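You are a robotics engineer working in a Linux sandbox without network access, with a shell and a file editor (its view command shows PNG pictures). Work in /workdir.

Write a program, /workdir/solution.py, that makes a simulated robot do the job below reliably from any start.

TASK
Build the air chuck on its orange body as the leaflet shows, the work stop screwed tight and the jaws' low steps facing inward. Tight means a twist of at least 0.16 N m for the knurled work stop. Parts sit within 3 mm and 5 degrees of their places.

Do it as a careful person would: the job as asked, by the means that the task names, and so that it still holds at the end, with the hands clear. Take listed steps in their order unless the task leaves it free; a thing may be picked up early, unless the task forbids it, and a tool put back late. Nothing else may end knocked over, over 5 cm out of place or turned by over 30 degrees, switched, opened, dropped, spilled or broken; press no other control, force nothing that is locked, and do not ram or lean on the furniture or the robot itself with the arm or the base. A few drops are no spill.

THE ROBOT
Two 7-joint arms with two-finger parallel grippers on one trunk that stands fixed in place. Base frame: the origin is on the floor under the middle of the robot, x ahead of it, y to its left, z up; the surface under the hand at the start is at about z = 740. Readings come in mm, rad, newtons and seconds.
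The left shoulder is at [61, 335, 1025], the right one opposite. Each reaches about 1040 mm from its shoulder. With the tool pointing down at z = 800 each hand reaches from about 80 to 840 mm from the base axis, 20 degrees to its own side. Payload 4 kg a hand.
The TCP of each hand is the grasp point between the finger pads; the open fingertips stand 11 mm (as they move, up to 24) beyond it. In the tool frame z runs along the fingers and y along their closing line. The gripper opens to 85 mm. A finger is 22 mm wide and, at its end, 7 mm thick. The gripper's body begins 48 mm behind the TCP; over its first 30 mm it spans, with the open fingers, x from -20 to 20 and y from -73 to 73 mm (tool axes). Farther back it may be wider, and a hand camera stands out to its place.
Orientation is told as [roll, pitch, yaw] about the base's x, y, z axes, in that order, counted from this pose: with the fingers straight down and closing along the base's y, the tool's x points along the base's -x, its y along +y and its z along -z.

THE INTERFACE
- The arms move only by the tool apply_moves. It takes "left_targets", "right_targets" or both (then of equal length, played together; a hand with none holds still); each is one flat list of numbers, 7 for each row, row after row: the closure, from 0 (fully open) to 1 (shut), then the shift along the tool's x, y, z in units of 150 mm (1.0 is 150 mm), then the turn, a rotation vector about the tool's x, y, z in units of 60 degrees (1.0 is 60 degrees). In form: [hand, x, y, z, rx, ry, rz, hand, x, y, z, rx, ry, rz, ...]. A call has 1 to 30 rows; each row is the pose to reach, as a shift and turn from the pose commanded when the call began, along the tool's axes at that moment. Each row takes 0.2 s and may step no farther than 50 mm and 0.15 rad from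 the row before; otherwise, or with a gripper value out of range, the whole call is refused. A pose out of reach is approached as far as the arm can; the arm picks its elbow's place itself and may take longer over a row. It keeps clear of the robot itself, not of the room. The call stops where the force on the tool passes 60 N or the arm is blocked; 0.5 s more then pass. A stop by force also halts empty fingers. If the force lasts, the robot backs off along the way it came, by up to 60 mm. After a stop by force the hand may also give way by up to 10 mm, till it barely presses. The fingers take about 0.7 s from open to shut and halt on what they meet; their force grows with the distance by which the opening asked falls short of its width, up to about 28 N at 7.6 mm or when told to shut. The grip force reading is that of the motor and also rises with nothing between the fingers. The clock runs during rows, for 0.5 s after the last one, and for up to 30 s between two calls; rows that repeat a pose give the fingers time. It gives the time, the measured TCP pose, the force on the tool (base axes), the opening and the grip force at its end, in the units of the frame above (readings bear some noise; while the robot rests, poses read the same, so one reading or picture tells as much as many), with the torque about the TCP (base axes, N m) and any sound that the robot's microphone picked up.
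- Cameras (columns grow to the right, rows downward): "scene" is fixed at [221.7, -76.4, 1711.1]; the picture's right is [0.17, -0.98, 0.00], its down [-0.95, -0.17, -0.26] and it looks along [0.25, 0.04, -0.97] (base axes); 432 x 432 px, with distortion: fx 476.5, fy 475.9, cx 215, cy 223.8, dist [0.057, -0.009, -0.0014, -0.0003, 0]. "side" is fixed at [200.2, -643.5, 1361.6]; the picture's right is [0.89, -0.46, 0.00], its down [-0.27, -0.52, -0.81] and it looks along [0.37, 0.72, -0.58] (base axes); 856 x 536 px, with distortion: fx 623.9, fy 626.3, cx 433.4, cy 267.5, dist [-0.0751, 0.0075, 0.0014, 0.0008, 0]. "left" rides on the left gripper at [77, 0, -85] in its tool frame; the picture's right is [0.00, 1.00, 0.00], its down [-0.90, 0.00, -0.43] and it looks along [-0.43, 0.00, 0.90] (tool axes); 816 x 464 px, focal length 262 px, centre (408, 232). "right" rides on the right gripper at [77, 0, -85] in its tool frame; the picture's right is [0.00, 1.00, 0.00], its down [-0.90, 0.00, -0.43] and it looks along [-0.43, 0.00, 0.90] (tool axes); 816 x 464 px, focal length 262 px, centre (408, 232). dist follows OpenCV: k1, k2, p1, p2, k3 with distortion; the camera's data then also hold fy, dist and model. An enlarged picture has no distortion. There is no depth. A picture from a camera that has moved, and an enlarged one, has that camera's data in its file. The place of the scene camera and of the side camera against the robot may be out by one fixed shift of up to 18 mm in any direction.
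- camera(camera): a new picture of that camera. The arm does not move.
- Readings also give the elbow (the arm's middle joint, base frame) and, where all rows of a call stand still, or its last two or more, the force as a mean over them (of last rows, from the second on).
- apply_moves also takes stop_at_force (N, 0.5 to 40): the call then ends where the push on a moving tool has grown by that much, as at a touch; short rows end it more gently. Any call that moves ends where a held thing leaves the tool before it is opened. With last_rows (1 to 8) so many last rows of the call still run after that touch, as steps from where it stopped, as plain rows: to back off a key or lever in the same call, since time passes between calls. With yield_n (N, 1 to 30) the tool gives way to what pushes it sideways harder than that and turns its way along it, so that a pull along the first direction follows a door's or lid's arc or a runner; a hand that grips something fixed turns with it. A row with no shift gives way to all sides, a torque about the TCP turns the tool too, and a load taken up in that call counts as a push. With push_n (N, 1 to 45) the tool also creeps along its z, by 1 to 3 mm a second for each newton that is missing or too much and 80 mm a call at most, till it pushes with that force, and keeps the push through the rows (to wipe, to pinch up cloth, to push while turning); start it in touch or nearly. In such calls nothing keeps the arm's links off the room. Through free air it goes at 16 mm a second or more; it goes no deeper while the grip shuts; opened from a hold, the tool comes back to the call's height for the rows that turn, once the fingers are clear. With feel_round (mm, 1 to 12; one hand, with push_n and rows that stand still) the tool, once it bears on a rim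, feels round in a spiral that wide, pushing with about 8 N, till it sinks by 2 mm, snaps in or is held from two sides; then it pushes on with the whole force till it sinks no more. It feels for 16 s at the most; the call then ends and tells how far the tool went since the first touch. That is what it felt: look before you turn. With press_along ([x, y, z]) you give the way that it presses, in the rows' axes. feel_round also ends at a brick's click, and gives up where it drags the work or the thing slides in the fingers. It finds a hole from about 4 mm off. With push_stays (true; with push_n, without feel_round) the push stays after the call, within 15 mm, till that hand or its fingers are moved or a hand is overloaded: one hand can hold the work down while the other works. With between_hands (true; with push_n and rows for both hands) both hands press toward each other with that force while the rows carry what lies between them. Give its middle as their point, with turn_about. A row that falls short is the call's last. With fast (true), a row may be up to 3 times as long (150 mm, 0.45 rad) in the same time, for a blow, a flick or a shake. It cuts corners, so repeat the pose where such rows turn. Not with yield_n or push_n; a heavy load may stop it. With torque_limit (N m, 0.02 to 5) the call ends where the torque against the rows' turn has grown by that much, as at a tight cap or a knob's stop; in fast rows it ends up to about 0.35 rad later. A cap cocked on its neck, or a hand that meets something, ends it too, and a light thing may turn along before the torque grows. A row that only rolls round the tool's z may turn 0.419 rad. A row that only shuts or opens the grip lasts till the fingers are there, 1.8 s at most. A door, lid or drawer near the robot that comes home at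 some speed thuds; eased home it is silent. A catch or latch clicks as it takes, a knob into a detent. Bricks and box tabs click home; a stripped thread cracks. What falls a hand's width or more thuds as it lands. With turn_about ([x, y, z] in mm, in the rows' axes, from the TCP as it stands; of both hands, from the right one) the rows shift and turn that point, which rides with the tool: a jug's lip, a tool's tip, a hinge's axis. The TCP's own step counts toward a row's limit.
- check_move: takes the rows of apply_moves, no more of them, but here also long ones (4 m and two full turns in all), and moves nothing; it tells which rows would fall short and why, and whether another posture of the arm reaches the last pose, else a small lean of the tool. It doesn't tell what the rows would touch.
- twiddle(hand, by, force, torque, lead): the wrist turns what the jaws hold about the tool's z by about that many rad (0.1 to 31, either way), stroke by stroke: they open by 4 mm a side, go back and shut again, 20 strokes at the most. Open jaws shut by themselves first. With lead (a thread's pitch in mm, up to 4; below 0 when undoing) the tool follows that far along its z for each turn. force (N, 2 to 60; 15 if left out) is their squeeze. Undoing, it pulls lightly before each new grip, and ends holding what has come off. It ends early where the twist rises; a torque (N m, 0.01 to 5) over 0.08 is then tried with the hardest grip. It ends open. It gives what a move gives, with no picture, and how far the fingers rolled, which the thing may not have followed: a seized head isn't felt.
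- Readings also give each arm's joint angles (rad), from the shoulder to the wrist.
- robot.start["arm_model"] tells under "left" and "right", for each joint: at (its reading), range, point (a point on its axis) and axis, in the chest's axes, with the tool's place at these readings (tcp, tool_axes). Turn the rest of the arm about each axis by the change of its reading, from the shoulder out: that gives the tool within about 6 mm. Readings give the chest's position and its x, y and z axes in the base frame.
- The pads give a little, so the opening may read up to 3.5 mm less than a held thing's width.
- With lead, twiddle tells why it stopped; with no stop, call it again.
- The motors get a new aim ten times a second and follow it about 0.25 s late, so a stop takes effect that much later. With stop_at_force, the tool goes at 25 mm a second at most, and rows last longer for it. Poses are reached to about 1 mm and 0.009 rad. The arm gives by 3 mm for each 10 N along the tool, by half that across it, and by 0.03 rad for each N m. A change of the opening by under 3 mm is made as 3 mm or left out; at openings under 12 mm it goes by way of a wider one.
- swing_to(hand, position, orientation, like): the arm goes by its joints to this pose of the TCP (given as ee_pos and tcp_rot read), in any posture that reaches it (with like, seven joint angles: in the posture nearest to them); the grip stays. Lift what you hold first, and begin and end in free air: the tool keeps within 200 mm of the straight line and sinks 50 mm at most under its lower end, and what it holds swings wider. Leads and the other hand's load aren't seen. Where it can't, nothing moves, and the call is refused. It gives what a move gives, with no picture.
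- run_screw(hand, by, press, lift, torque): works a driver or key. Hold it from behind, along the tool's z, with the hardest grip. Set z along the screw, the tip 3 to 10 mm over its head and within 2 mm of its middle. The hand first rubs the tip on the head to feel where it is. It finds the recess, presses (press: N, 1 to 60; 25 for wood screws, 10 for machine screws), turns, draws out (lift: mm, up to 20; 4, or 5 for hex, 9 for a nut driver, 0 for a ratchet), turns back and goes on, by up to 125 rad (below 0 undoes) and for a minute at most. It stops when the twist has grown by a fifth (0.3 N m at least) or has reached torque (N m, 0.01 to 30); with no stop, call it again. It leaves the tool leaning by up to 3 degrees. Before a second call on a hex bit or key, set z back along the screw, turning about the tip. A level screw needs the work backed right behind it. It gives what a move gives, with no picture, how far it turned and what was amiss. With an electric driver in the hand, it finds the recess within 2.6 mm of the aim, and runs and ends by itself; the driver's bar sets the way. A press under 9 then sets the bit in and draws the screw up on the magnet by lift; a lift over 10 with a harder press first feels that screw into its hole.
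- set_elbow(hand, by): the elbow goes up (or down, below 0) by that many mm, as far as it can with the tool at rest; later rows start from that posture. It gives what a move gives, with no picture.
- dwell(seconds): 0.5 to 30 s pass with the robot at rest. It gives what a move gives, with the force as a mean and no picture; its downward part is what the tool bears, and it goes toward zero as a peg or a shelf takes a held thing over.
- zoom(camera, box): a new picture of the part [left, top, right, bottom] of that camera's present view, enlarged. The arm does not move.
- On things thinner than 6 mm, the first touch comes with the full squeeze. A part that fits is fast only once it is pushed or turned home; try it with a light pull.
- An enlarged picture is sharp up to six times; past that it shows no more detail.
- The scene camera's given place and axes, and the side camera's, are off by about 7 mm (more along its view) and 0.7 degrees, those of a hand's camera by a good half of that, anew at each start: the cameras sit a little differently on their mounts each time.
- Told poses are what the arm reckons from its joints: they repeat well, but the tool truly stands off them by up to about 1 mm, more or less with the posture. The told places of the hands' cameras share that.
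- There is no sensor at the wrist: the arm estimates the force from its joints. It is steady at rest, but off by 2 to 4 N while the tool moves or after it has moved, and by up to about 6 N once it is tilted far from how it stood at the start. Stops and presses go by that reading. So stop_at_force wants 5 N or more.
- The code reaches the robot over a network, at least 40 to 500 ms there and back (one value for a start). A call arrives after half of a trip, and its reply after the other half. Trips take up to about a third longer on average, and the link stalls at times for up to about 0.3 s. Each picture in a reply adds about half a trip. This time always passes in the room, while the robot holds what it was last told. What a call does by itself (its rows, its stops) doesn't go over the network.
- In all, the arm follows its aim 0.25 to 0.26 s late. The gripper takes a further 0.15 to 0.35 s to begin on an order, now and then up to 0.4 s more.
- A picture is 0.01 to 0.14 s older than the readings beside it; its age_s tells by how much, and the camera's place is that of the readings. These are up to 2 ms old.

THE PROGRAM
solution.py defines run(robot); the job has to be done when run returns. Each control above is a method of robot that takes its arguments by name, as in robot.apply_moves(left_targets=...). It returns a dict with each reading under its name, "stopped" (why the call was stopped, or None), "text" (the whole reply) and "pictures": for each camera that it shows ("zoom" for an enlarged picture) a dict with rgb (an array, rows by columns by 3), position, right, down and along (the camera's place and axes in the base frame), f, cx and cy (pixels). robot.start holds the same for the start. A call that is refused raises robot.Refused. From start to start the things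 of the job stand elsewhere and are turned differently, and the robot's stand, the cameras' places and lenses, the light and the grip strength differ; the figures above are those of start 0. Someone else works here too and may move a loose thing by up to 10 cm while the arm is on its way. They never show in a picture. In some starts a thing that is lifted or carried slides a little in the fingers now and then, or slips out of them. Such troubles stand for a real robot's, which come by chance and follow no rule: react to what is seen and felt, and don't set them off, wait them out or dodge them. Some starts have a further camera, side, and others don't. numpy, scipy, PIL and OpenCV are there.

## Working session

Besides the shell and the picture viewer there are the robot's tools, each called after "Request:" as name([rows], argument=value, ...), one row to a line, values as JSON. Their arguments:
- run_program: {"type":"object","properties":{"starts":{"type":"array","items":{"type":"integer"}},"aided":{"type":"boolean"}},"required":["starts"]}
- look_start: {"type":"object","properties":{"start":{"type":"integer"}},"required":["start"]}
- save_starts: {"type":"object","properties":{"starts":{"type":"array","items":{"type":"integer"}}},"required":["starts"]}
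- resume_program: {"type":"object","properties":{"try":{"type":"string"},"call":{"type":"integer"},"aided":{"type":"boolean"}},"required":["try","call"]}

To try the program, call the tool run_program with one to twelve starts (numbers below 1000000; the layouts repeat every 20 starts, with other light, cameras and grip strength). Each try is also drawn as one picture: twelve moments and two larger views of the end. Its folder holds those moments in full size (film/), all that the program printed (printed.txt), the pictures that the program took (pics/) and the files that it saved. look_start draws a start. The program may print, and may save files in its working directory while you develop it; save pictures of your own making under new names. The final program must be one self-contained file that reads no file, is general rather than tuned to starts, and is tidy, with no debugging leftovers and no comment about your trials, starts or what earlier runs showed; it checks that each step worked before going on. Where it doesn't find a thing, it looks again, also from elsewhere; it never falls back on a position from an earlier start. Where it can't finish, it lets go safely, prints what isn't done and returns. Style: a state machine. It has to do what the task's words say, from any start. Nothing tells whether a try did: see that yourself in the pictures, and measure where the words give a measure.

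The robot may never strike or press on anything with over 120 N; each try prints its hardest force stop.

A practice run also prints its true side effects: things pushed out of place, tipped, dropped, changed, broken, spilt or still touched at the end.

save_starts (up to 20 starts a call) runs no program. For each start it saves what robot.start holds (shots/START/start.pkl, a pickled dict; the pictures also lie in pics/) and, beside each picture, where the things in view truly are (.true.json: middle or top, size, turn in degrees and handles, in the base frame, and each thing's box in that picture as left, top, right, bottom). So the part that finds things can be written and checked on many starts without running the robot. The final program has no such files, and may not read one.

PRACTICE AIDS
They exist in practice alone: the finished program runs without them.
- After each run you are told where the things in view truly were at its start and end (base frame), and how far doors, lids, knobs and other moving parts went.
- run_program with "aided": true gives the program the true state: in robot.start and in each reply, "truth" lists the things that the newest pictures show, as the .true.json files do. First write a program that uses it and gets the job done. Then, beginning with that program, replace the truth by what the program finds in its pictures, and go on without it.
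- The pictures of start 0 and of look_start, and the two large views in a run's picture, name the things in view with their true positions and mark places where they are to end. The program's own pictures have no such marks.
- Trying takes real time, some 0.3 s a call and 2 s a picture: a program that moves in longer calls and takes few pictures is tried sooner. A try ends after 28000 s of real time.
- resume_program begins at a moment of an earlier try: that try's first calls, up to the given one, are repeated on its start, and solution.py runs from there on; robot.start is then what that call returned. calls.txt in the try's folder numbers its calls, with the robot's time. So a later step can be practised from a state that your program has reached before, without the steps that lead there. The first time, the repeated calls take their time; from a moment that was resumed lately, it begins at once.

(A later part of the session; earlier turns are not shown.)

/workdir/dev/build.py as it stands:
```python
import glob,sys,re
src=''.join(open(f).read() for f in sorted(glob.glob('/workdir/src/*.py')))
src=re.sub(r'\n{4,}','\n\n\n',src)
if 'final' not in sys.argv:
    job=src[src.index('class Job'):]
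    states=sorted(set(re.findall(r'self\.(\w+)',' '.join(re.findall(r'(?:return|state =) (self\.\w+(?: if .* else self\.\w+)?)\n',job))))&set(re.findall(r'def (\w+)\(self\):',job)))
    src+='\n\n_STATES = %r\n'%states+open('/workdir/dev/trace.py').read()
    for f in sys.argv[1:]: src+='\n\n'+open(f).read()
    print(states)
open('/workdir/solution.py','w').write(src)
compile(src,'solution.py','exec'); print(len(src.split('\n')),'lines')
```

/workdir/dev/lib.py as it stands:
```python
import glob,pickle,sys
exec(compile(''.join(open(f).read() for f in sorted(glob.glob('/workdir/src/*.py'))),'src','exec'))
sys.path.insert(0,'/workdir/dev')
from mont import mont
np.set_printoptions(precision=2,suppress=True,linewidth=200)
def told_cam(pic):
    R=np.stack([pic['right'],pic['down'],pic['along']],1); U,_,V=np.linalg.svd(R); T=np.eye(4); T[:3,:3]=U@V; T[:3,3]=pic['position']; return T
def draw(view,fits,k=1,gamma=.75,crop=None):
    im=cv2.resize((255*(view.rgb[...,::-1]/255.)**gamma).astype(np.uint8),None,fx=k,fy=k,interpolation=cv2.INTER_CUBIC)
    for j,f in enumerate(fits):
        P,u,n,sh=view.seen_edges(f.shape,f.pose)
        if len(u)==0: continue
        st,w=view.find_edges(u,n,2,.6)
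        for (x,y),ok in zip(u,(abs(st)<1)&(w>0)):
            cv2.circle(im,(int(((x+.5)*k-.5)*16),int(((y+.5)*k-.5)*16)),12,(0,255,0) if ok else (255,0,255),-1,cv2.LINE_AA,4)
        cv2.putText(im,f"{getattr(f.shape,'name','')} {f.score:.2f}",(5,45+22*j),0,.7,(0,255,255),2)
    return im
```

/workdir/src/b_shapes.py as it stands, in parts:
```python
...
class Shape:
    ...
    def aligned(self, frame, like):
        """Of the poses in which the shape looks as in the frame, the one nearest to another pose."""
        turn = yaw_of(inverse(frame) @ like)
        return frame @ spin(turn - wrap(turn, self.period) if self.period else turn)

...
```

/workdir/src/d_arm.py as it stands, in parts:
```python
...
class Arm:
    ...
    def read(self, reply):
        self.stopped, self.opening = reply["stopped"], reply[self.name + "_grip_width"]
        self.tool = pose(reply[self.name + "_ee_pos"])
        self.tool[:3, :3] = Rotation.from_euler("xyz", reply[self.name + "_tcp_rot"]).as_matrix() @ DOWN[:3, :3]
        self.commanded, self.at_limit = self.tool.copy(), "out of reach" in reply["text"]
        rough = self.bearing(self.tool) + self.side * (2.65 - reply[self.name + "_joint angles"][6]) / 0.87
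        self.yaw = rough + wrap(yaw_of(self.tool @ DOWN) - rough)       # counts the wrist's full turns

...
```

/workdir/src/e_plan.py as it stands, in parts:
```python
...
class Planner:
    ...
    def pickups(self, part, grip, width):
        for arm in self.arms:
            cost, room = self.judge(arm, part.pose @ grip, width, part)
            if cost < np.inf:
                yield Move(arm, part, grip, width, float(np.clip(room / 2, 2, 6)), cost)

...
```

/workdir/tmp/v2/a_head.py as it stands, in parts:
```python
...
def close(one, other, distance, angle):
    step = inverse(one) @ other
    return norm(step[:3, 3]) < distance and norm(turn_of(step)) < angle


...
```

```bash
cd /workdir && grep -n -B12 "^!! Setback in carry: the right arm stopped" runs/012_start5/trace.txt | grep -E "==| t[0-9]|#" | cut -c1-175
```

```text
477-== pick ('right', 'master jaw', None, 'cost 3.9 margin 2.0 w 14 slants 0 0') cpu 395
478-   r t765.4 [ 623.3 -119.4  853.3] yaw-3.140 lean [-8. -4.] w 17.2 0.0 F [0.0, -0.2, -1.0] q567 [-0.4   1.17 -0.1 ] 
479-   r t770.6 [ 600.6 -242.7  822.4] yaw-0.768 lean [-1. -1.] w 17.2 0.0 F [-0.1, -0.6, -2.0] q567 [0.1  0.92 2.14] 
480-   r t772.5 [ 597.5 -261.3  819.5] yaw-0.410 lean [-0.  0.] w 17.2 0.0 F [-1.0, 0.1, -2.3] q567 [0.19 0.91 2.46] 
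481-   r t774.0 [ 598.2 -261.1  818.3] yaw-0.410 lean [-0.  0.] w 17.2 0.1 F [0.0, 0.0, -1.4] q567 [0.19 0.91 2.46] 
482-      #73 master jaw 0.95 ev300 [ 587.33 -257.21  755.23] yaw -23.5 tilt 89.9
483-      #73 master jaw 0.96 ev302 [ 587.33 -257.21  755.24] yaw -23.4 tilt 89.9
484-   r t778.5 [ 598.1 -262.2  818.5] yaw-0.410 lean [-0.  0.] w 17.2 0.1 F [0.7, 0.4, -1.1] q567 [0.19 0.91 2.46] 
485-   r t781.6 [ 597.8 -262.   775.3] yaw-0.410 lean [-0.  0.] w 17.2 0.2 F [-2.2, -0.2, -0.9] q567 [0.21 0.82 2.44] 
486-   r t783.1 [ 597.7 -262.   775.3] yaw-0.410 lean [-0.  0.] w 14.0 35.1 F [-2.2, -0.3, -0.9] q567 [0.21 0.82 2.44] 
487-== carry  cpu 398
488-   r t784.6 [ 597.7 -261.6  829.3] yaw-0.410 lean [ 1. -3.] w 0.0 26.2 F [-0.1, 0.7, -2.0] q567 [0.18 0.93 2.47] ['stopped in row 5 (right hand): the held thing left the t
590-   r t937.4 [ 679.5 -264.9  768.6] yaw-5.101 lean [ 2. -1.] w 37.2 0.1 F [0.4, -1.5, -0.7] q567 [-0.76  1.16 -1.62] 
591-   r t939.7 [ 679.4 -264.6  818.6] yaw-5.101 lean [ 1. -3.] w 37.7 0.1 F [0.6, 0.7, -3.6] q567 [-0.72  1.25 -1.65] 
592-== choose  cpu 444
593-== pick ('right', 'master jaw', None, 'cost 3.2 margin 6.0 w 31 slants 0 0') cpu 446
594-   r t943.5 [ 679.2 -264.5  818.4] yaw-5.101 lean [ 2. -1.] w 43.2 0.0 F [0.6, 0.8, -3.6] q567 [-0.72  1.25 -1.65] 
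595-      #85 master jaw 0.95 ev420 [ 675.31 -275.39  750.27] yaw -22.4 tilt 90.0
596-      #85 master jaw 0.95 ev420 [ 675.31 -275.39  750.27] yaw -22.4 tilt 90.0
597-   r t947.6 [ 679.2 -264.5  818.4] yaw-5.101 lean [ 2. -1.] w 43.2 0.0 F [0.6, 0.8, -3.7] q567 [-0.72  1.25 -1.65] 
598-   r t950.9 [ 679.3 -265.2  770.1] yaw-5.101 lean [ 2. -1.] w 43.2 0.0 F [-0.7, -2.5, 0.2] q567 [-0.77  1.17 -1.62] 
599-   r t952.9 [ 679.4 -265.2  770.3] yaw-5.101 lean [ 1. -3.] w 31.2 35.6 F [-0.6, -2.3, 0.6] q567 [-0.77  1.17 -1.62] 
600-== carry  cpu 448
601-   r t954.4 [ 679.  -265.5  821.7] yaw-5.101 lean [ 1. -3.] w 0.0 28.5 F [-0.4, -0.9, -0.2] q567 [-0.72  1.25 -1.65] ['stopped in row 5 (right hand): the held thing left t
1034-== choose  cpu 650
1035-== pick ('right', 'top jaw', 2, 'cost 3.1 margin 6.0 w 18 slants 0 0') cpu 650
1036-   r t1801.6 [ 618.3 -414.   816.9] yaw-1.966 lean [ 843. -350.] w 30.4 0.0 F [-0.9, -0.6, -0.5] q567 [-0.47  0.93  2.07] 
1037-   r t1806.1 [ 645.1 -350.2  818.1] yaw-0.389 lean [ 2. -1.] w 30.4 0.1 F [-0.8, -1.0, -2.9] q567 [0.36 1.04 2.55] 
1038-      #133 top jaw 0.95 ev408 [ 645.27 -350.04  759.81] yaw -22.5 tilt 0.1
1039-      #133 top jaw 0.95 ev410 [ 645.28 -350.04  759.82] yaw -22.5 tilt 0.1
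1040-   r t1810.3 [ 645.1 -350.1  818.2] yaw-0.391 lean [ 2. -1.] w 30.4 0.2 F [-0.7, -1.0, -2.7] q567 [0.36 1.04 2.55] 
1041-   r t1813.6 [ 645.4 -350.3  773.4] yaw-0.391 lean [ 2. -1.] w 30.4 0.2 F [-0.8, 0.8, -1.5] q567 [0.38 0.95 2.53] 
1042-   r t1815.1 [ 645.4 -350.4  773.5] yaw-0.391 lean [ 2. -1.] w 17.9 35.9 F [-0.7, 0.7, -1.4] q567 [0.38 0.95 2.53] 
1043-== carry  cpu 653
1044-   r t1817.0 [ 645.5 -349.9  825.6] yaw-0.391 lean [ 2. -1.] w 17.9 36.0 F [-1.3, -1.3, -1.1] q567 [0.36 1.05 2.55] 
1045-   r t1819.6 [ 600.8 -241.6  844.1] yaw-1.346 lean [-7. -2.] w 0.0 27.2 F [-0.7, -1.3, -1.0] q567 [0.13 0.97 1.54] ['stopped in row 9 (right hand): the held thing left th
```

```bash
cd /workdir && python3 - <<'E'
def sub(f,a,b):
    s=open(f).read(); assert s.count(a)==1,(f,a,s.count(a)); open(f,'w').write(s.replace(a,b))
sub('src/e_plan.py','''            if cost < np.inf:
                retake''','''            if cost < np.inf and not close(shape.aligned(goal, move.part.pose), move.part.pose, 30, 0.15):
                retake''')
E
python3 dev/t9.py 19 5; python3 dev/build.py
```

```text
19 [630.  33.] lP c4.7 m6.0 | rM c5.7 m6.0 | rM c6.5 m6.0 | rM->[510. -65.] sl8 c1.5 m6.0 | lM c6.1 m6.0 | lC c6.0 m6.0 | lW c5.1 m6.0 | lT c2.7 m6.0 | rT c2.8 m6.0 | rT->[540. -80.] sl8 c1.2 m6.0 | lT c3.3 m6.0 11s
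5 [ 584. -117.] rP c5.1 m6.0 | rM c5.1 m6.0 | rM c5.4 m6.0 | rM c5.7 m6.0 | rC c6.7 m6.0 | rW c4.7 m6.0 | rT c2.5 m6.0 | rT c2.6 m6.0 | rT c3.1 m6.0 1s
['aim', 'calibrate', 'carry', 'check', 'choose', 'find_body', 'finish', 'give_up', 'insert', 'inspect', 'level', 'pick', 'recover', 'release', 'screw', 'set_down', 'survey']
1588 lines
```

Request:
run_program(starts=[4,5,6,8,9,10,11,12])

```text
start 4: the program ran to its end; ended at 591 s after 257 calls; force stops 0; side effects: none; picture: runs/013_start4/film.png
truly, at the start (base frame, mm): chuck piston middle [513.0, -138.0, 759.0], turned 179.0 degrees; chuck cover middle [425.0, 200.0, 752.0], turned -88.0 degrees; master jaw middle [531.0, -189.0, 759.0], turned -74.0 degrees; stepped top jaw middle [452.0, -90.0, 760.0], turned 53.0 degrees; master jaw middle [591.0, -77.0, 759.0], turned -22.0 degrees; stepped top jaw middle [355.0, 24.0, 760.0], turned 33.0 degrees; master jaw middle [309.0, -195.0, 759.0], turned -133.0 degrees; stepped top jaw middle [571.0, -297.0, 760.0], turned 89.0 degrees; knurled work stop middle [560.0, 149.0, 747.0], turned 96.0 degrees; air chuck leaflet middle [749.0, 40.0, 873.0], turned -86.0 degrees; blue plug middle [441.0, -507.0, 748.0], turned 0.0 degrees; green plug middle [393.0, -507.0, 748.0], turned 0.0 degrees; orange plug middle [345.0, -507.0, 748.0], turned 0.0 degrees
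truly, at the end (base frame, mm): chuck piston middle [485.0, 30.0, 788.0], turned -180.0 degrees; chuck cover middle [485.0, 31.0, 798.0], turned -90.0 degrees; master jaw middle [466.0, 63.0, 789.0], turned -60.0 degrees; stepped top jaw middle [465.0, 65.0, 820.0], turned 120.0 degrees; master jaw middle [523.0, 30.0, 789.0], turned 0.0 degrees; stepped top jaw middle [526.0, 31.0, 820.0], turned 0.0 degrees; master jaw middle [466.0, -3.0, 789.0], turned -120.0 degrees; stepped top jaw middle [465.0, -5.0, 820.0], turned -120.0 degrees; knurled work stop middle [485.0, 30.0, 817.0], turned -64.0 degrees; soft jaw pack middle [365.0, 472.0, 750.0], turned -4.0 degrees; green plug middle [393.0, -507.0, 748.0], turned 0.0 degrees; blue plug middle [441.0, -507.0, 748.0], turned 0.0 degrees; orange plug middle [345.0, -507.0, 748.0], turned 0.0 degrees; brown sample mailer right inner wall middle [350.0, 571.0, 741.0], turned to 0.0 degrees (shut 90.0, open 0.0); brown sample mailer right wall top middle [350.0, 604.0, 741.0], turned to 0.0 degrees (shut 90.0, open 0.0); brown sample mailer right outer wall middle [350.0, 638.0, 741.0], turned to -0.0 degrees (shut 90.0, open 0.0)
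truly, parts that move: brown sample mailer right inner wall turns from 90 (shut) to 0 (open) degrees: 0 at the start, 0 to 0 on the way, 0 at the end; brown sample mailer right wall top turns from 90 (shut) to 0 (open) degrees: 0 at the start, 0 to 0 on the way, 0 at the end; brown sample mailer right outer wall turns from 90 (shut) to 0 (open) degrees: -0 at the start, -0 to -0 on the way, -0 at the end; brown sample mailer right back ear turns from 90 (shut) to 0 (open) degrees: 0 at the start, 0 to 0 on the way, 0 at the end; brown sample mailer right front ear turns from 90 (shut) to 0 (open) degrees: -0 at the start, -0 to -0 on the way, -0 at the end; brown sample mailer right lid wing turns from 90 (shut) to 0 (open) degrees: 0 at the start, 0 to 0 on the way, 0 at the end
Setback in insert: the master jaw does not go in
The chuck is built: all parts are in their places and the work stop is tight.

start 5: the program ran to its end; ended at 722 s after 256 calls; force stops 0; side effects: none; picture: runs/013_start5/film.png
truly, at the start (base frame, mm): chuck piston middle [534.0, 118.0, 759.0], turned 116.0 degrees; chuck cover middle [643.0, 46.0, 752.0], turned 88.0 degrees; master jaw middle [605.0, -222.0, 759.0], turned -121.0 degrees; stepped top jaw middle [564.0, -280.0, 760.0], turned -64.0 degrees; master jaw middle [408.0, -73.0, 759.0], turned 160.0 degrees; stepped top jaw middle [518.0, -434.0, 760.0], turned 56.0 degrees; master jaw middle [543.0, -345.0, 759.0], turned -49.0 degrees; stepped top jaw middle [450.0, -263.0, 760.0], turned 7.0 degrees; knurled work stop middle [508.0, -196.0, 747.0], turned -110.0 degrees; orange plug middle [445.0, -657.0, 748.0], turned 0.0 degrees; green plug middle [493.0, -657.0, 748.0], turned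 0.0 degrees; blue plug middle [541.0, -657.0, 748.0], turned 0.0 degrees; soft jaw pack middle [465.0, 322.0, 750.0], turned -4.0 degrees
truly, at the end (base frame, mm): chuck piston middle [585.0, -120.0, 788.0], turned 86.0 degrees; chuck cover middle [585.0, -120.0, 798.0], turned 30.0 degrees; master jaw middle [566.0, -153.0, 789.0], turned -120.0 degrees; stepped top jaw middle [565.0, -155.0, 820.0], turned -120.0 degrees; master jaw middle [566.0, -87.0, 789.0], turned 120.0 degrees; stepped top jaw middle [564.0, -84.0, 820.0], turned 120.0 degrees; master jaw middle [623.0, -120.0, 789.0], turned 0.0 degrees; stepped top jaw middle [626.0, -119.0, 820.0], turned 0.0 degrees; knurled work stop middle [585.0, -120.0, 817.0], turned 121.0 degrees; brown sample mailer right inner wall middle [450.0, 421.0, 741.0], turned to 0.0 degrees (shut 90.0, open 0.0); soft jaw pack middle [465.0, 322.0, 750.0], turned -4.0 degrees; brown sample mailer right wall top middle [450.0, 454.0, 741.0], turned to 0.0 degrees (shut 90.0, open 0.0); brown sample mailer right outer wall middle [450.0, 488.0, 741.0], turned to -0.0 degrees (shut 90.0, open 0.0); brown sample mailer right front ear middle [364.0, 497.0, 741.0], turned to -0.0 degrees (shut 90.0, open 0.0); brown sample mailer right back ear middle [535.0, 497.0, 741.0], turned to 0.0 degrees (shut 90.0, open 0.0); brown sample mailer front wall middle [363.0, 617.0, 741.0], turned to 0.0 degrees (shut 90.0, open 0.0)
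truly, parts that move: brown sample mailer right inner wall turns from 90 (shut) to 0 (open) degrees: 0 at the start, 0 to 0 on the way, 0 at the end; brown sample mailer right wall top turns from 90 (shut) to 0 (open) degrees: 0 at the start, 0 to 0 on the way, 0 at the end; brown sample mailer right outer wall turns from 90 (shut) to 0 (open) degrees: -0 at the start, -0 to -0 on the way, -0 at the end; brown sample mailer right front ear turns from 90 (shut) to 0 (open) degrees: -0 at the start, -0 to -0 on the way, -0 at the end; brown sample mailer right back ear turns from 90 (shut) to 0 (open) degrees: 0 at the start, 0 to 0 on the way, 0 at the end; brown sample mailer front wall turns from 90 (shut) to 0 (open) degrees: 0 at the start, 0 to 0 on the way, 0 at the end
Setback in pick: the piston is no longer where it was
Setback in carry: the right arm stopped short: stopped in row 5 (right hand): the held thing left the tool; the commanded pose is now the measured one
The chuck is built: all parts are in their places and the work stop is tight.

start 6: the program ran to its end; ended at 805 s after 302 calls; force stops 0; side effects: none; picture: runs/013_start6/film.png
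truly, at the start (base frame, mm): chuck piston middle [441.0, 141.0, 759.0], turned -16.0 degrees; chuck cover middle [565.0, 134.0, 752.0], turned 82.0 degrees; master jaw middle [525.0, 36.0, 759.0], turned -174.0 degrees; stepped top jaw middle [402.0, 79.0, 760.0], turned -105.0 degrees; master jaw middle [505.0, -430.0, 759.0], turned 145.0 degrees; stepped top jaw middle [697.0, -241.0, 760.0], turned -52.0 degrees; master jaw middle [701.0, -71.0, 759.0], turned 14.0 degrees; stepped top jaw middle [661.0, 17.0, 760.0], turned 134.0 degrees; knurled work stop middle [517.0, -176.0, 747.0], turned 147.0 degrees; blue plug middle [541.0, -607.0, 748.0], turned 0.0 degrees; green plug middle [493.0, -607.0, 748.0], turned 0.0 degrees; orange plug middle [445.0, -607.0, 748.0], turned 0.0 degrees; soft jaw pack middle [465.0, 372.0, 750.0], turned -4.0 degrees
truly, at the end (base frame, mm): chuck piston middle [585.0, -70.0, 788.0], turned -45.0 degrees; chuck cover middle [586.0, -70.0, 798.0], turned 30.0 degrees; master jaw middle [566.0, -37.0, 789.0], turned -60.0 degrees; stepped top jaw middle [565.0, -105.0, 820.0], turned -120.0 degrees; master jaw middle [566.0, -103.0, 789.0], turned -120.0 degrees; stepped top jaw middle [626.0, -70.0, 820.0], turned 0.0 degrees; master jaw middle [623.0, -70.0, 789.0], turned 0.0 degrees; stepped top jaw middle [565.0, -35.0, 820.0], turned 120.0 degrees; knurled work stop middle [585.0, -70.0, 817.0], turned 18.0 degrees; soft jaw pack middle [465.0, 372.0, 750.0], turned -4.0 degrees; brown sample mailer right inner wall middle [450.0, 471.0, 741.0], turned to 0.0 degrees (shut 90.0, open 0.0); brown sample mailer right wall top middle [450.0, 504.0, 741.0], turned to 0.0 degrees (shut 90.0, open 0.0); brown sample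 mailer right outer wall middle [450.0, 538.0, 741.0], turned to -0.0 degrees (shut 90.0, open 0.0); brown sample mailer right front ear middle [364.0, 547.0, 741.0], turned to -0.0 degrees (shut 90.0, open 0.0); brown sample mailer right back ear middle [535.0, 547.0, 741.0], turned to 0.0 degrees (shut 90.0, open 0.0); orange plug middle [445.0, -607.0, 748.0], turned 0.0 degrees
truly, parts that move: brown sample mailer right inner wall turns from 90 (shut) to 0 (open) degrees: 0 at the start, 0 to 0 on the way, 0 at the end; brown sample mailer right wall top turns from 90 (shut) to 0 (open) degrees: 0 at the start, 0 to 0 on the way, 0 at the end; brown sample mailer right outer wall turns from 90 (shut) to 0 (open) degrees: -0 at the start, -0 to -0 on the way, -0 at the end; brown sample mailer right front ear turns from 90 (shut) to 0 (open) degrees: -0 at the start, -0 to -0 on the way, -0 at the end; brown sample mailer right back ear turns from 90 (shut) to 0 (open) degrees: 0 at the start, 0 to 0 on the way, 0 at the end; brown sample mailer front wall turns from 90 (shut) to 0 (open) degrees: 0 at the start, 0 to 0 on the way, 0 at the end
Setback in carry: the right arm stopped short: stopped in row 6 (right hand): the held thing left the tool; the commanded pose is now the measured one
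Setback in carry: the right arm stopped short: stopped in row 11 (right hand): the held thing left the tool; the commanded pose is now the measured one
Setback in carry: the right arm stopped short: stopped in row 5 (right hand): the held thing left the tool; the commanded pose is now the measured one
Setback in insert: the top jaw does not go in
The chuck is built: all parts are in their places and the work stop is tight.

start 8: the program ran to its end; ended at 594 s after 247 calls; force stops 0; side effects: none; picture: runs/013_start8/film.png
truly, at the start (base frame, mm): chuck piston middle [322.0, 330.0, 759.0], turned -122.0 degrees; chuck cover middle [462.0, 236.0, 752.0], turned 179.0 degrees; master jaw middle [495.0, -115.0, 759.0], turned 48.0 degrees; stepped top jaw middle [527.0, -49.0, 760.0], turned 71.0 degrees; master jaw middle [299.0, -236.0, 759.0], turned 142.0 degrees; stepped top jaw middle [403.0, -119.0, 760.0], turned 127.0 degrees; master jaw middle [583.0, 200.0, 759.0], turned -148.0 degrees; stepped top jaw middle [618.0, 74.0, 760.0], turned 75.0 degrees; knurled work stop middle [562.0, 315.0, 747.0], turned 134.0 degrees; air chuck leaflet middle [767.0, 155.0, 873.0], turned -89.0 degrees; soft jaw pack middle [365.0, 522.0, 750.0], turned -4.0 degrees
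truly, at the end (base frame, mm): chuck piston middle [485.0, 80.0, 788.0], turned -152.0 degrees; chuck cover middle [485.0, 80.0, 798.0], turned 150.0 degrees; master jaw middle [466.0, 47.0, 789.0], turned 60.0 degrees; stepped top jaw middle [465.0, 116.0, 820.0], turned 120.0 degrees; master jaw middle [466.0, 113.0, 789.0], turned 120.0 degrees; stepped top jaw middle [464.0, 44.0, 820.0], turned -120.0 degrees; master jaw middle [523.0, 80.0, 789.0], turned -180.0 degrees; stepped top jaw middle [526.0, 80.0, 820.0], turned 0.0 degrees; knurled work stop middle [485.0, 80.0, 817.0], turned -33.0 degrees; green plug middle [393.0, -457.0, 748.0], turned 0.0 degrees; blue plug middle [441.0, -457.0, 748.0], turned 0.0 degrees; orange plug middle [345.0, -457.0, 748.0], turned 0.0 degrees; soft jaw pack middle [365.0, 522.0, 750.0], turned -4.0 degrees; brown sample mailer right inner wall middle [350.0, 621.0, 741.0], turned to 0.0 degrees (shut 90.0, open 0.0); brown sample mailer right wall top middle [350.0, 654.0, 741.0], turned to 0.0 degrees (shut 90.0, open 0.0); brown sample mailer right outer wall middle [350.0, 688.0, 741.0], turned to -0.0 degrees (shut 90.0, open 0.0)
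truly, parts that move: brown sample mailer right inner wall turns from 90 (shut) to 0 (open) degrees: 0 at the start, 0 to 0 on the way, 0 at the end; brown sample mailer right wall top turns from 90 (shut) to 0 (open) degrees: 0 at the start, 0 to 0 on the way, 0 at the end; brown sample mailer right outer wall turns from 90 (shut) to 0 (open) degrees: -0 at the start, -0 to -0 on the way, -0 at the end; brown sample mailer right back ear turns from 90 (shut) to 0 (open) degrees: 0 at the start, 0 to 0 on the way, 0 at the end; brown sample mailer right front ear turns from 90 (shut) to 0 (open) degrees: -0 at the start, -0 to -0 on the way, -0 at the end; brown sample mailer right lid wing turns from 90 (shut) to 0 (open) degrees: 0 at the start, 0 to 0 on the way, 0 at the end
Setback in carry: the left arm stopped short: stopped in row 5 (left hand): the held thing left the tool; the commanded pose is now the measured one
Setback in insert: the master jaw does not go in
The chuck is built: all parts are in their places and the work stop is tight.

start 9: the program ran to its end; ended at 593 s after 230 calls; force stops 0; side effects: none; picture: runs/013_start9/film.png
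truly, at the start (base frame, mm): chuck piston middle [398.0, -126.0, 759.0], turned -173.0 degrees; chuck cover middle [574.0, 103.0, 752.0], turned 127.0 degrees; master jaw middle [684.0, -222.0, 759.0], turned 97.0 degrees; stepped top jaw middle [374.0, -304.0, 760.0], turned 23.0 degrees; master jaw middle [653.0, -123.0, 759.0], turned -162.0 degrees; stepped top jaw middle [662.0, -50.0, 760.0], turned 52.0 degrees; master jaw middle [457.0, -390.0, 759.0], turned -172.0 degrees; stepped top jaw middle [526.0, -365.0, 760.0], turned -59.0 degrees; knurled work stop middle [392.0, 144.0, 747.0], turned -46.0 degrees; blue plug middle [491.0, -608.0, 748.0], turned 0.0 degrees; green plug middle [443.0, -608.0, 748.0], turned 0.0 degrees; orange plug middle [395.0, -608.0, 748.0], turned 0.0 degrees
truly, at the end (base frame, mm): chuck piston middle [535.0, -70.0, 788.0], turned -171.0 degrees; chuck cover middle [535.0, -70.0, 798.0], turned 150.0 degrees; master jaw middle [516.0, -37.0, 789.0], turned 120.0 degrees; stepped top jaw middle [515.0, -34.0, 820.0], turned 120.0 degrees; master jaw middle [573.0, -70.0, 789.0], turned 180.0 degrees; stepped top jaw middle [576.0, -70.0, 820.0], turned 0.0 degrees; master jaw middle [516.0, -103.0, 789.0], turned -120.0 degrees; stepped top jaw middle [515.0, -105.0, 820.0], turned -120.0 degrees; knurled work stop middle [535.0, -70.0, 817.0], turned 154.0 degrees; soft jaw pack middle [415.0, 372.0, 750.0], turned -4.0 degrees; brown sample mailer right inner wall middle [400.0, 471.0, 741.0], turned to 0.0 degrees (shut 90.0, open 0.0); brown sample mailer right wall top middle [400.0, 504.0, 741.0], turned to 0.0 degrees (shut 90.0, open 0.0); brown sample mailer right outer wall middle [400.0, 538.0, 741.0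], turned to -0.0 degrees (shut 90.0, open 0.0); brown sample mailer right front ear middle [314.0, 547.0, 741.0], turned to -0.0 degrees (shut 90.0, open 0.0); brown sample mailer right back ear middle [486.0, 547.0, 741.0], turned to 0.0 degrees (shut 90.0, open 0.0); orange plug middle [395.0, -608.0, 748.0], turned 0.0 degrees
truly, parts that move: brown sample mailer right inner wall turns from 90 (shut) to 0 (open) degrees: 0 at the start, 0 to 0 on the way, 0 at the end; brown sample mailer right wall top turns from 90 (shut) to 0 (open) degrees: 0 at the start, 0 to 0 on the way, 0 at the end; brown sample mailer right outer wall turns from 90 (shut) to 0 (open) degrees: -0 at the start, -0 to -0 on the way, -0 at the end; brown sample mailer right front ear turns from 90 (shut) to 0 (open) degrees: -0 at the start, -0 to -0 on the way, -0 at the end; brown sample mailer right back ear turns from 90 (shut) to 0 (open) degrees: 0 at the start, 0 to 0 on the way, 0 at the end; brown sample mailer right lid wing turns from 90 (shut) to 0 (open) degrees: 0 at the start, 0 to 0 on the way, 0 at the end
Setback in pick: the piston is no longer where it was
Setback in insert: the master jaw does not go in
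The chuck is built: all parts are in their places and the work stop is tight.

start 10: the program ran to its end; ended at 675 s after 235 calls; force stops 0; side effects: none; picture: runs/013_start10/film.png
truly, at the start (base frame, mm): chuck piston middle [425.0, 141.0, 759.0], turned -162.0 degrees; chuck cover middle [629.0, 199.0, 752.0], turned 98.0 degrees; master jaw middle [456.0, -129.0, 759.0], turned -15.0 degrees; stepped top jaw middle [396.0, 25.0, 760.0], turned -60.0 degrees; master jaw middle [475.0, -62.0, 759.0], turned -63.0 degrees; stepped top jaw middle [583.0, -51.0, 760.0], turned 50.0 degrees; master jaw middle [635.0, -149.0, 759.0], turned 19.0 degrees; stepped top jaw middle [353.0, -64.0, 760.0], turned -37.0 degrees; knurled work stop middle [349.0, 126.0, 747.0], turned -36.0 degrees
truly, at the end (base frame, mm): chuck piston middle [535.0, 80.0, 788.0], turned -174.0 degrees; chuck cover middle [535.0, 80.0, 798.0], turned 30.0 degrees; master jaw middle [573.0, 80.0, 789.0], turned 0.0 degrees; stepped top jaw middle [515.0, 45.0, 820.0], turned -120.0 degrees; master jaw middle [516.0, 113.0, 789.0], turned -60.0 degrees; stepped top jaw middle [577.0, 80.0, 820.0], turned 0.0 degrees; master jaw middle [516.0, 47.0, 789.0], turned 60.0 degrees; stepped top jaw middle [514.0, 116.0, 820.0], turned 120.0 degrees; knurled work stop middle [535.0, 80.0, 817.0], turned 174.0 degrees; orange plug middle [395.0, -458.0, 748.0], turned 0.0 degrees; green plug middle [443.0, -458.0, 748.0], turned 0.0 degrees; blue plug middle [491.0, -458.0, 748.0], turned 0.0 degrees; soft jaw pack middle [415.0, 522.0, 750.0], turned -4.0 degrees; brown sample mailer right inner wall middle [400.0, 621.0, 741.0], turned to 0.0 degrees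 (shut 90.0, open 0.0); brown sample mailer right wall top middle [400.0, 654.0, 741.0], turned to 0.0 degrees (shut 90.0, open 0.0); brown sample mailer right outer wall middle [400.0, 688.0, 741.0], turned to -0.0 degrees (shut 90.0, open 0.0)
truly, parts that move: brown sample mailer right inner wall turns from 90 (shut) to 0 (open) degrees: 0 at the start, 0 to 0 on the way, 0 at the end; brown sample mailer right wall top turns from 90 (shut) to 0 (open) degrees: 0 at the start, 0 to 0 on the way, 0 at the end; brown sample mailer right outer wall turns from 90 (shut) to 0 (open) degrees: -0 at the start, -0 to -0 on the way, -0 at the end; brown sample mailer right front ear turns from 90 (shut) to 0 (open) degrees: -0 at the start, -0 to -0 on the way, -0 at the end; brown sample mailer right back ear turns from 90 (shut) to 0 (open) degrees: 0 at the start, 0 to 0 on the way, 0 at the end
Setback in pick: the piston is no longer where it was
The chuck is built: all parts are in their places and the work stop is tight.

start 11: the program ran to its end; ended at 668 s after 254 calls; force stops 0; side effects: none; picture: runs/013_start11/film.png
truly, at the start (base frame, mm): chuck piston middle [638.0, -84.0, 759.0], turned 38.0 degrees; chuck cover middle [442.0, 142.0, 752.0], turned -159.0 degrees; master jaw middle [491.0, -85.0, 759.0], turned 34.0 degrees; stepped top jaw middle [555.0, -230.0, 760.0], turned -164.0 degrees; master jaw middle [554.0, 165.0, 759.0], turned 171.0 degrees; stepped top jaw middle [707.0, 173.0, 760.0], turned -93.0 degrees; master jaw middle [674.0, -318.0, 759.0], turned 178.0 degrees; stepped top jaw middle [412.0, -128.0, 760.0], turned 146.0 degrees; knurled work stop middle [452.0, -24.0, 747.0], turned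 -178.0 degrees
truly, at the end (base frame, mm): chuck piston middle [585.0, 31.0, 788.0], turned 38.0 degrees; chuck cover middle [585.0, 31.0, 798.0], turned 150.0 degrees; master jaw middle [623.0, 30.0, 789.0], turned 0.0 degrees; stepped top jaw middle [626.0, 30.0, 820.0], turned 0.0 degrees; master jaw middle [566.0, 63.0, 789.0], turned 120.0 degrees; stepped top jaw middle [565.0, -6.0, 820.0], turned -120.0 degrees; master jaw middle [566.0, -3.0, 789.0], turned -120.0 degrees; stepped top jaw middle [565.0, 66.0, 820.0], turned 120.0 degrees; knurled work stop middle [585.0, 30.0, 817.0], turned 44.0 degrees; soft jaw pack middle [465.0, 472.0, 750.0], turned -4.0 degrees; orange plug middle [445.0, -507.0, 748.0], turned 0.0 degrees; green plug middle [493.0, -507.0, 748.0], turned 0.0 degrees; blue plug middle [541.0, -507.0, 748.0], turned 0.0 degrees; brown sample mailer right inner wall middle [450.0, 571.0, 741.0], turned to 0.0 degrees (shut 90.0, open 0.0); brown sample mailer right wall top middle [450.0, 604.0, 741.0], turned to 0.0 degrees (shut 90.0, open 0.0); brown sample mailer right outer wall middle [450.0, 638.0, 741.0], turned to -0.0 degrees (shut 90.0, open 0.0)
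truly, parts that move: brown sample mailer right inner wall turns from 90 (shut) to 0 (open) degrees: 0 at the start, 0 to 0 on the way, 0 at the end; brown sample mailer right wall top turns from 90 (shut) to 0 (open) degrees: 0 at the start, 0 to 0 on the way, 0 at the end; brown sample mailer right outer wall turns from 90 (shut) to 0 (open) degrees: -0 at the start, -0 to -0 on the way, -0 at the end; brown sample mailer right front ear turns from 90 (shut) to 0 (open) degrees: -0 at the start, -0 to -0 on the way, -0 at the end; brown sample mailer right back ear turns from 90 (shut) to 0 (open) degrees: 0 at the start, 0 to 0 on the way, 0 at the end
Setback in carry: the left arm stopped short: stopped in row 5 (left hand): the held thing left the tool; the commanded pose is now the measured one
The chuck is built: all parts are in their places and the work stop is tight.

start 12: the program ran to its end; ended at 571 s after 228 calls; force stops 0; side effects: none; picture: runs/013_start12/film.png
truly, at the start (base frame, mm): chuck piston middle [657.0, -134.0, 759.0], turned 133.0 degrees; chuck cover middle [452.0, 157.0, 752.0], turned -118.0 degrees; master jaw middle [418.0, -68.0, 759.0], turned 96.0 degrees; stepped top jaw middle [605.0, -152.0, 760.0], turned 74.0 degrees; master jaw middle [664.0, -333.0, 759.0], turned 52.0 degrees; stepped top jaw middle [369.0, -203.0, 760.0], turned 96.0 degrees; master jaw middle [360.0, -93.0, 759.0], turned 111.0 degrees; stepped top jaw middle [442.0, -221.0, 760.0], turned -36.0 degrees; knurled work stop middle [610.0, 166.0, 747.0], turned 12.0 degrees; green plug middle [443.0, -557.0, 748.0], turned 0.0 degrees; orange plug middle [395.0, -557.0, 748.0], turned 0.0 degrees; blue plug middle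 [491.0, -557.0, 748.0], turned 0.0 degrees; soft jaw pack middle [415.0, 422.0, 750.0], turned -4.0 degrees
truly, at the end (base frame, mm): chuck piston middle [535.0, -20.0, 788.0], turned 133.0 degrees; chuck cover middle [535.0, -20.0, 798.0], turned -90.0 degrees; master jaw middle [516.0, -52.0, 789.0], turned 60.0 degrees; stepped top jaw middle [515.0, 16.0, 820.0], turned 120.0 degrees; master jaw middle [573.0, -20.0, 789.0], turned 0.0 degrees; stepped top jaw middle [514.0, -55.0, 820.0], turned -120.0 degrees; master jaw middle [516.0, 13.0, 789.0], turned 120.0 degrees; stepped top jaw middle [576.0, -20.0, 820.0], turned 0.0 degrees; knurled work stop middle [535.0, -20.0, 817.0], turned -149.0 degrees; soft jaw pack middle [415.0, 422.0, 750.0], turned -4.0 degrees; brown sample mailer right inner wall middle [400.0, 521.0, 741.0], turned to 0.0 degrees (shut 90.0, open 0.0); orange plug middle [395.0, -557.0, 748.0], turned 0.0 degrees; green plug middle [443.0, -557.0, 748.0], turned 0.0 degrees; brown sample mailer right wall top middle [400.0, 554.0, 741.0], turned to 0.0 degrees (shut 90.0, open 0.0); blue plug middle [491.0, -557.0, 748.0], turned 0.0 degrees; brown sample mailer right outer wall middle [400.0, 588.0, 741.0], turned to -0.0 degrees (shut 90.0, open 0.0)
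truly, parts that move: brown sample mailer right inner wall turns from 90 (shut) to 0 (open) degrees: 0 at the start, 0 to 0 on the way, 0 at the end; brown sample mailer right wall top turns from 90 (shut) to 0 (open) degrees: 0 at the start, 0 to 0 on the way, 0 at the end; brown sample mailer right outer wall turns from 90 (shut) to 0 (open) degrees: -0 at the start, -0 to -0 on the way, -0 at the end; brown sample mailer right back ear turns from 90 (shut) to 0 (open) degrees: 0 at the start, 0 to 0 on the way, 0 at the end; brown sample mailer right front ear turns from 90 (shut) to 0 (open) degrees: -0 at the start, -0 to -0 on the way, -0 at the end; brown sample mailer right lid wing turns from 90 (shut) to 0 (open) degrees: 0 at the start, 0 to 0 on the way, 0 at the end
The chuck is built: all parts are in their places and the work stop is tight.
```

```bash
cd /workdir; python3 dev/s.py 013 | grep -v "tw \[" | cut -c1-140; for s in 4 8; do echo "--- $s"; grep -B12 -A17 "does not go in" runs/013_start$s/trace.txt | cut -c1-190 | sed 's/q567 \[[^]]*\]//'; done
```

```text
013_start10 OK cpu 83 gaps -0.6..0.2 miss 0.8 ['pick#18 piston 0.04']
  !! Setback in pick: the piston is no longer where it was [left piston 0]
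    pick right work stop 0 cost 5.0 margin 6.0 w 32 slants 4 0
013_start11 OK cpu 108 gaps -0.6..0.1 miss 0.7 []
  !! Setback in carry: the left arm stopped short: stopped in row 5 (left hand): the held thing left the tool; the commanded pose is now the
    pick right master jaw None cost 4.2 margin 6.0 w 31 slants 38 52
    right master jaw 2 hold True shift [-0.64 -0.08 2.25] turn [ 0.11 0.02 -0.26]
    left top jaw 1 hold True shift [ 0.2 -0.04 2.51] turn [0.06 1.21 0.32]
013_start12 OK cpu 45 gaps -1.2..0.5 miss 0.6 []
013_start4 OK cpu 74 gaps -0.7..14.0 miss 0.9 []
  !! Setback in insert: the master jaw does not go in [right master jaw 1]
013_start5 OK cpu 97 gaps -0.8..0.1 miss 0.6 ['pick#22 piston 0.03']
  !! Setback in pick: the piston is no longer where it was [right piston 0]
  !! Setback in carry: the right arm stopped short: stopped in row 5 (right hand): the held thing left the tool; the commanded pose is now t
    pick right top jaw None cost 3.8 margin 6.0 w 40 slants 36 52
013_start6 OK cpu 168 gaps -0.6..1.2 miss 0.9 []
  !! Setback in carry: the right arm stopped short: stopped in row 6 (right hand): the held thing left the tool; the commanded pose is now t
  !! Setback in carry: the right arm stopped short: stopped in row 11 (right hand): the held thing left the tool; the commanded pose is now 
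    pick right master jaw None cost 4.6 margin 6.0 w 31 slants 38 52
  !! Setback in carry: the right arm stopped short: stopped in row 5 (right hand): the held thing left the tool; the commanded pose is now t
    pick left master jaw None cost 4.4 margin 6.0 w 24 slants 37 52
  !! Setback in insert: the top jaw does not go in [left top jaw 1]
    left top jaw 1 hold True shift [ 0.22 -0. 1.72] turn [0.07 0.92 0.22]
    pick right top jaw 2 cost 2.7 margin 6.0 w 18 slants 1 0
013_start8 OK cpu 78 gaps -0.9..13.0 miss 0.5 []
  !! Setback in carry: the left arm stopped short: stopped in row 5 (left hand): the held thing left the tool; the commanded pose is now the
  !! Setback in insert: the master jaw does not go in [left master jaw 1]
    pick left work stop 0 cost 8.2 margin 2.2 w 32 slants 1 0
    left top jaw 1 hold True shift [0.33 0.01 2.69] turn [0.02 1.5 0.07]
013_start9 OK cpu 69 gaps -1.1..13.4 miss 0.7 ['pick#19 piston 0.01']
  !! Setback in pick: the piston is no longer where it was [right piston 0]
  !! Setback in insert: the master jaw does not go in [right master jaw 2]
--- 4
   r t178.8 [ 309.1 -195.7  835. ] yaw-2.316 lean [3. 7.] w 14.0 20.6 F [0.8, 1.3, -1.4]  
   r t181.4 [466.3  -3.9 871.9] yaw-2.093 lean [-2.  3.] w 14.0 21.0 F [-0.1, 0.4, -0.9]  
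   r t183.5 [466.3  -3.5 845. ] yaw-2.093 lean [-2.  3.] w 14.0 21.0 F [0.6, 0.5, 0.4]  
== aim  cpu 44
      #43 master jaw 0.84 ev285 [466.4   -3.26 821.08] yaw 60.3 tilt 0.3
      hold True shift [ 0.39 -0.02 -0.12] turn [-0.04  0.02 -0.18]
      #44 orange body 0.94 ev1345 [484.85  29.78 778.26] yaw 120.2 tilt 0.1 d [-0.14 -0.1  -0.38] [ 0.01  0.03 -0.  ]
   r t185.2 [466.4  -3.4 842.5] yaw-2.093 lean [-2.  3.] w 14.0 20.9 F [0.6, -0.1, 0.9]  
   r t186.8 [466.2  -3.6 831.2] yaw-2.093 lean [-2.  3.] w 14.0 20.8 F [1.0, 0.3, 0.9]  
== insert  cpu 45
   r t188.6 [466.5  -2.8 826.6] yaw-2.093 lean [-2.  3.] w 14.0 21.5 F [-0.7, -0.1, 1.5]  ["stopped in row 6 (right hand): the force on the tool changed by as much as
      gap 13.97 miss [ 0.76 -0.16]
!! Setback in insert: the master jaw does not go in
== recover  cpu 45
== carry  cpu 45
   r t190.1 [466.5  -3.3 872.1] yaw-2.093 lean [-2.  3.] w 14.0 21.0 F [0.9, -0.6, -0.5]  
   r t191.3 [466.3  -4.3 872.9] yaw-2.093 lean [-2.  3.] w 14.0 21.0 F [1.3, 0.0, -0.2]  
   r t193.4 [466.   -3.5 845.2] yaw-2.093 lean [-2.  3.] w 14.0 21.0 F [0.0, -0.5, 0.4]  
== aim  cpu 45
      #45 master jaw 0.83 ev280 [466.09  -3.27 821.51] yaw 60.3 tilt 0.4
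      hold True shift [-0.01 -0.09 -0.23] turn [ 0.25  0.01 -0.02]
      #46 orange body 0.94 ev1362 [484.97  29.95 778.63] yaw 120.2 tilt 0.1 d [-0.02  0.08 -0.01] [ 0.01  0.04 -0.  ]
   r t195.2 [465.7  -3.5 843.5] yaw-2.093 lean [-2.  3.] w 14.0 20.6 F [0.1, 0.4, 0.6]  
   r t196.7 [465.7  -3.5 831.6] yaw-2.102 lean [-5. -5.] w 14.0 21.1 F [0.5, -0.9, 1.3]  
== insert  cpu 45
   r t199.5 [466.2  -3.  812.2] yaw-2.093 lean [-2. -4.] w 14.0 20.9 F [0.1, 0.6, 4.9]  
      gap -0.56 miss [ 0.37 -0.2 ]
== release  cpu 45
   r t200.7 [465.9  -3.1 810.1] yaw-2.093 lean [-2. -4.] w 20.3 0.1 F [-0.4, 1.5, 2.3]  
   r t202.4 [466.1  -3.2 846.2] yaw-2.093 lean [-2. -4.] w 20.3 0.1 F [-0.2, 0.6, 0.4]  
--- 8
   l t145.1 [ 494.3 -114.8  836. ] yaw0.845 lean [-2. -6.] w 14.1 33.8 F [0.5, 0.0, -1.0]  
   l t147.4 [465.5  47.6 872.7] yaw1.040 lean [3. 1.] w 14.1 32.9 F [0.6, 0.3, -1.8]  
   l t149.6 [465.3  47.4 845.2] yaw1.049 lean [3. 1.] w 14.1 33.6 F [-0.7, -1.0, -0.3]  
== aim  cpu 40
      #36 master jaw 0.68 ev191 [465.48  47.95 821.15] yaw 60.4 tilt 0.2
      hold True shift [-0.56  0.08  0.01] turn [ 0.03 -0.1  -0.35]
      #37 orange body 0.85 ev664 [484.69  80.06 778.62] yaw 120.1 tilt 0.1 d [ 0.01  0.34 -0.17] [ 0.03 -0.03  0.  ]
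   l t152.2 [465.1  46.4 844. ] yaw1.049 lean [3. 1.] w 14.1 33.5 F [0.4, -0.3, 0.5]  
   l t153.9 [465.3  46.4 832. ] yaw1.040 lean [3. 1.] w 14.1 33.6 F [-0.1, 2.3, 0.2]  
== insert  cpu 41
   l t155.7 [465.9  46.7 826.1] yaw1.040 lean [3. 1.] w 14.1 33.8 F [0.5, 1.1, 0.3]  ["stopped in row 6 (left hand): the force on the tool changed by as much as was aske
      gap 13.03 miss [ 0.26 -0.18]
!! Setback in insert: the master jaw does not go in
== recover  cpu 41
== carry  cpu 41
   l t157.3 [465.9  46.9 872.5] yaw1.040 lean [3. 1.] w 14.1 34.2 F [-1.4, -0.9, -1.2]  
   l t158.6 [465.7  47.  872.8] yaw1.049 lean [-6.  3.] w 14.1 33.9 F [-2.7, -0.5, -0.8]  
   l t160.8 [465.3  47.1 845.3] yaw1.049 lean [-6.  3.] w 14.1 33.9 F [-2.5, -0.7, 1.0]  
== aim  cpu 41
      #38 master jaw 0.65 ev173 [465.4   47.42 821.26] yaw 60.4 tilt 0.3
      hold True shift [ 0.05  0.06 -0.01] turn [-0.09  0.04  0.01]
      #39 orange body 0.85 ev650 [484.66  80.02 778.55] yaw 120.1 tilt 0.1 d [-0.02  0.3  -0.24] [ 0.03 -0.04  0.  ]
   l t163.4 [465.1  46.2 843.2] yaw1.042 lean [-6. -1.] w 14.1 33.8 F [0.8, -2.1, -1.2]  
   l t165.1 [465.7  47.  832.1] yaw1.043 lean [-6. -1.] w 14.1 33.6 F [-1.0, 1.6, 0.8]  
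== insert  cpu 42
   l t167.9 [465.8  47.  812.4] yaw1.043 lean [-5. -2.] w 14.1 33.5 F [0.3, 1.0, 2.5]  
      gap -0.59 miss [ 0.26 -0.14]
== release  cpu 42
   l t169.2 [465.7  47.1 811.3] yaw1.043 lean [-5. -2.] w 20.4 0.1 F [1.2, 0.2, 0.9]  
   l t171.1 [465.7  46.9 846.3] yaw1.043 lean [-6. -1.] w 20.4 0.0 F [-0.3, -0.8, -1.5]  
```

```bash
cd /workdir && for s in 6 9; do echo "--- $s"; grep -B9 -A1 "does not go in" runs/013_start$s/trace.txt | cut -c1-190 | sed 's/q567 \[[^]]*\]//'; done;  grep -A16 "top jaw does not go in" runs/013_start6/trace.txt | tail -11 | cut -c1-150| sed 's/q567 \[[^]]*\]//'; grep -h -A1 "== insert" runs/013*/trace.txt | grep -c stopped;  grep -h -A1 "== insert" runs/013*/trace.txt | grep -c " t[0-9]"
```

```text
--- 6
== aim  cpu 160
      #62 top jaw 0.85 ev248 [563.98 -34.76 855.23] yaw 120.9 tilt 0.4
      hold True shift [-0.05 -0.17  0.6 ] turn [ 0.   -0.03 -0.64]
      #63 orange body 0.29 ev-9 [585.12 -68.72 778.42] yaw 0.4 tilt 0.0 d [-0.22  0.29  0.15] [ 0.    0.01 -0.  ]
   l t714.2 [564.5 -33.5 866.8] yaw2.089 lean [-4. -0.] w 18.0 28.5 F [1.4, 0.8, -0.2]  
   l t716.3 [564.5 -33.5 844.7] yaw2.089 lean [-3.  1.] w 18.0 29.2 F [0.9, 1.0, 0.6]  
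== insert  cpu 161
   l t718.5 [565.2 -33.4 835.1] yaw2.091 lean [ 1. -2.] w 18.0 29.0 F [-1.1, 2.9, 5.4]  
      gap 1.24 miss [-0.32 -0.94]
!! Setback in insert: the top jaw does not go in
== recover  cpu 161
--- 9
== aim  cpu 33
      #27 master jaw 0.87 ev298 [573.4  -69.57 820.28] yaw 0.7 tilt 0.5
      hold True shift [-0.08  0.06  0.18] turn [-0.1   0.04 -0.3 ]
      #28 orange body 0.92 ev724 [535.42 -70.16 778.28] yaw 120.3 tilt 0.1 d [-0.27 -0.01 -0.39] [-0.01  0.04 -0.01]
   r t150.5 [573.6 -69.6 842.2] yaw-3.145 lean [ 5. -0.] w 14.0 29.1 F [-1.5, -0.3, 0.6]  
   r t152.2 [573.2 -70.2 831.6] yaw-3.145 lean [ 5. -0.] w 14.0 29.3 F [-0.1, -1.2, 0.6]  
== insert  cpu 34
   r t154.2 [573.5 -70.3 826.3] yaw-3.145 lean [5. 2.] w 14.0 28.5 F [-1.0, -0.6, 0.1]  ["stopped in row 6 (right hand): the force on the tool changed by as much as w
      gap 13.36 miss [ 0.03 -0.15]
!! Setback in insert: the master jaw does not go in
== recover  cpu 34
      #64 top jaw 0.84 ev257 [564.92 -33.36 853.81] yaw 120.3 tilt 1.0
      hold True shift [ 0.22 -0.    1.72] turn [0.07 0.92 0.22]
      #65 orange body 0.28 ev-13 [585.48 -68.41 778.3 ] yaw 0.4 tilt 0.0 d [0.16 0.61 0.03] [ 0.01 -0.    0.  ]
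   l t723.5 [564.6 -33.9 867.1] yaw2.100 lean [15. 11.] w 18.0 28.9 F [2.1, 0.9, -0.8]  
   l t725.5 [564.8 -33.8 845.8] yaw2.100 lean [15. 11.] w 18.0 28.7 F [0.9, 2.4, 1.4]  
== insert  cpu 161
   l t727.8 [564.9 -33.9 834.9] yaw2.091 lean [14. 10.] w 18.0 29.4 F [0.1, 2.7, 3.2]  
      gap -0.55 miss [-0.29  0.17]
== release  cpu 161
   l t729.0 [564.4 -33.7 833.1] yaw2.091 lean [14. 10.] w 23.9 0.0 F [0.6, 3.4, -0.2]  
   l t731.1 [565.4 -34.  877.9] yaw2.091 lean [14. 10.] w 23.9 0.1 F [1.8, 1.8, 2.2]  
3
76
```

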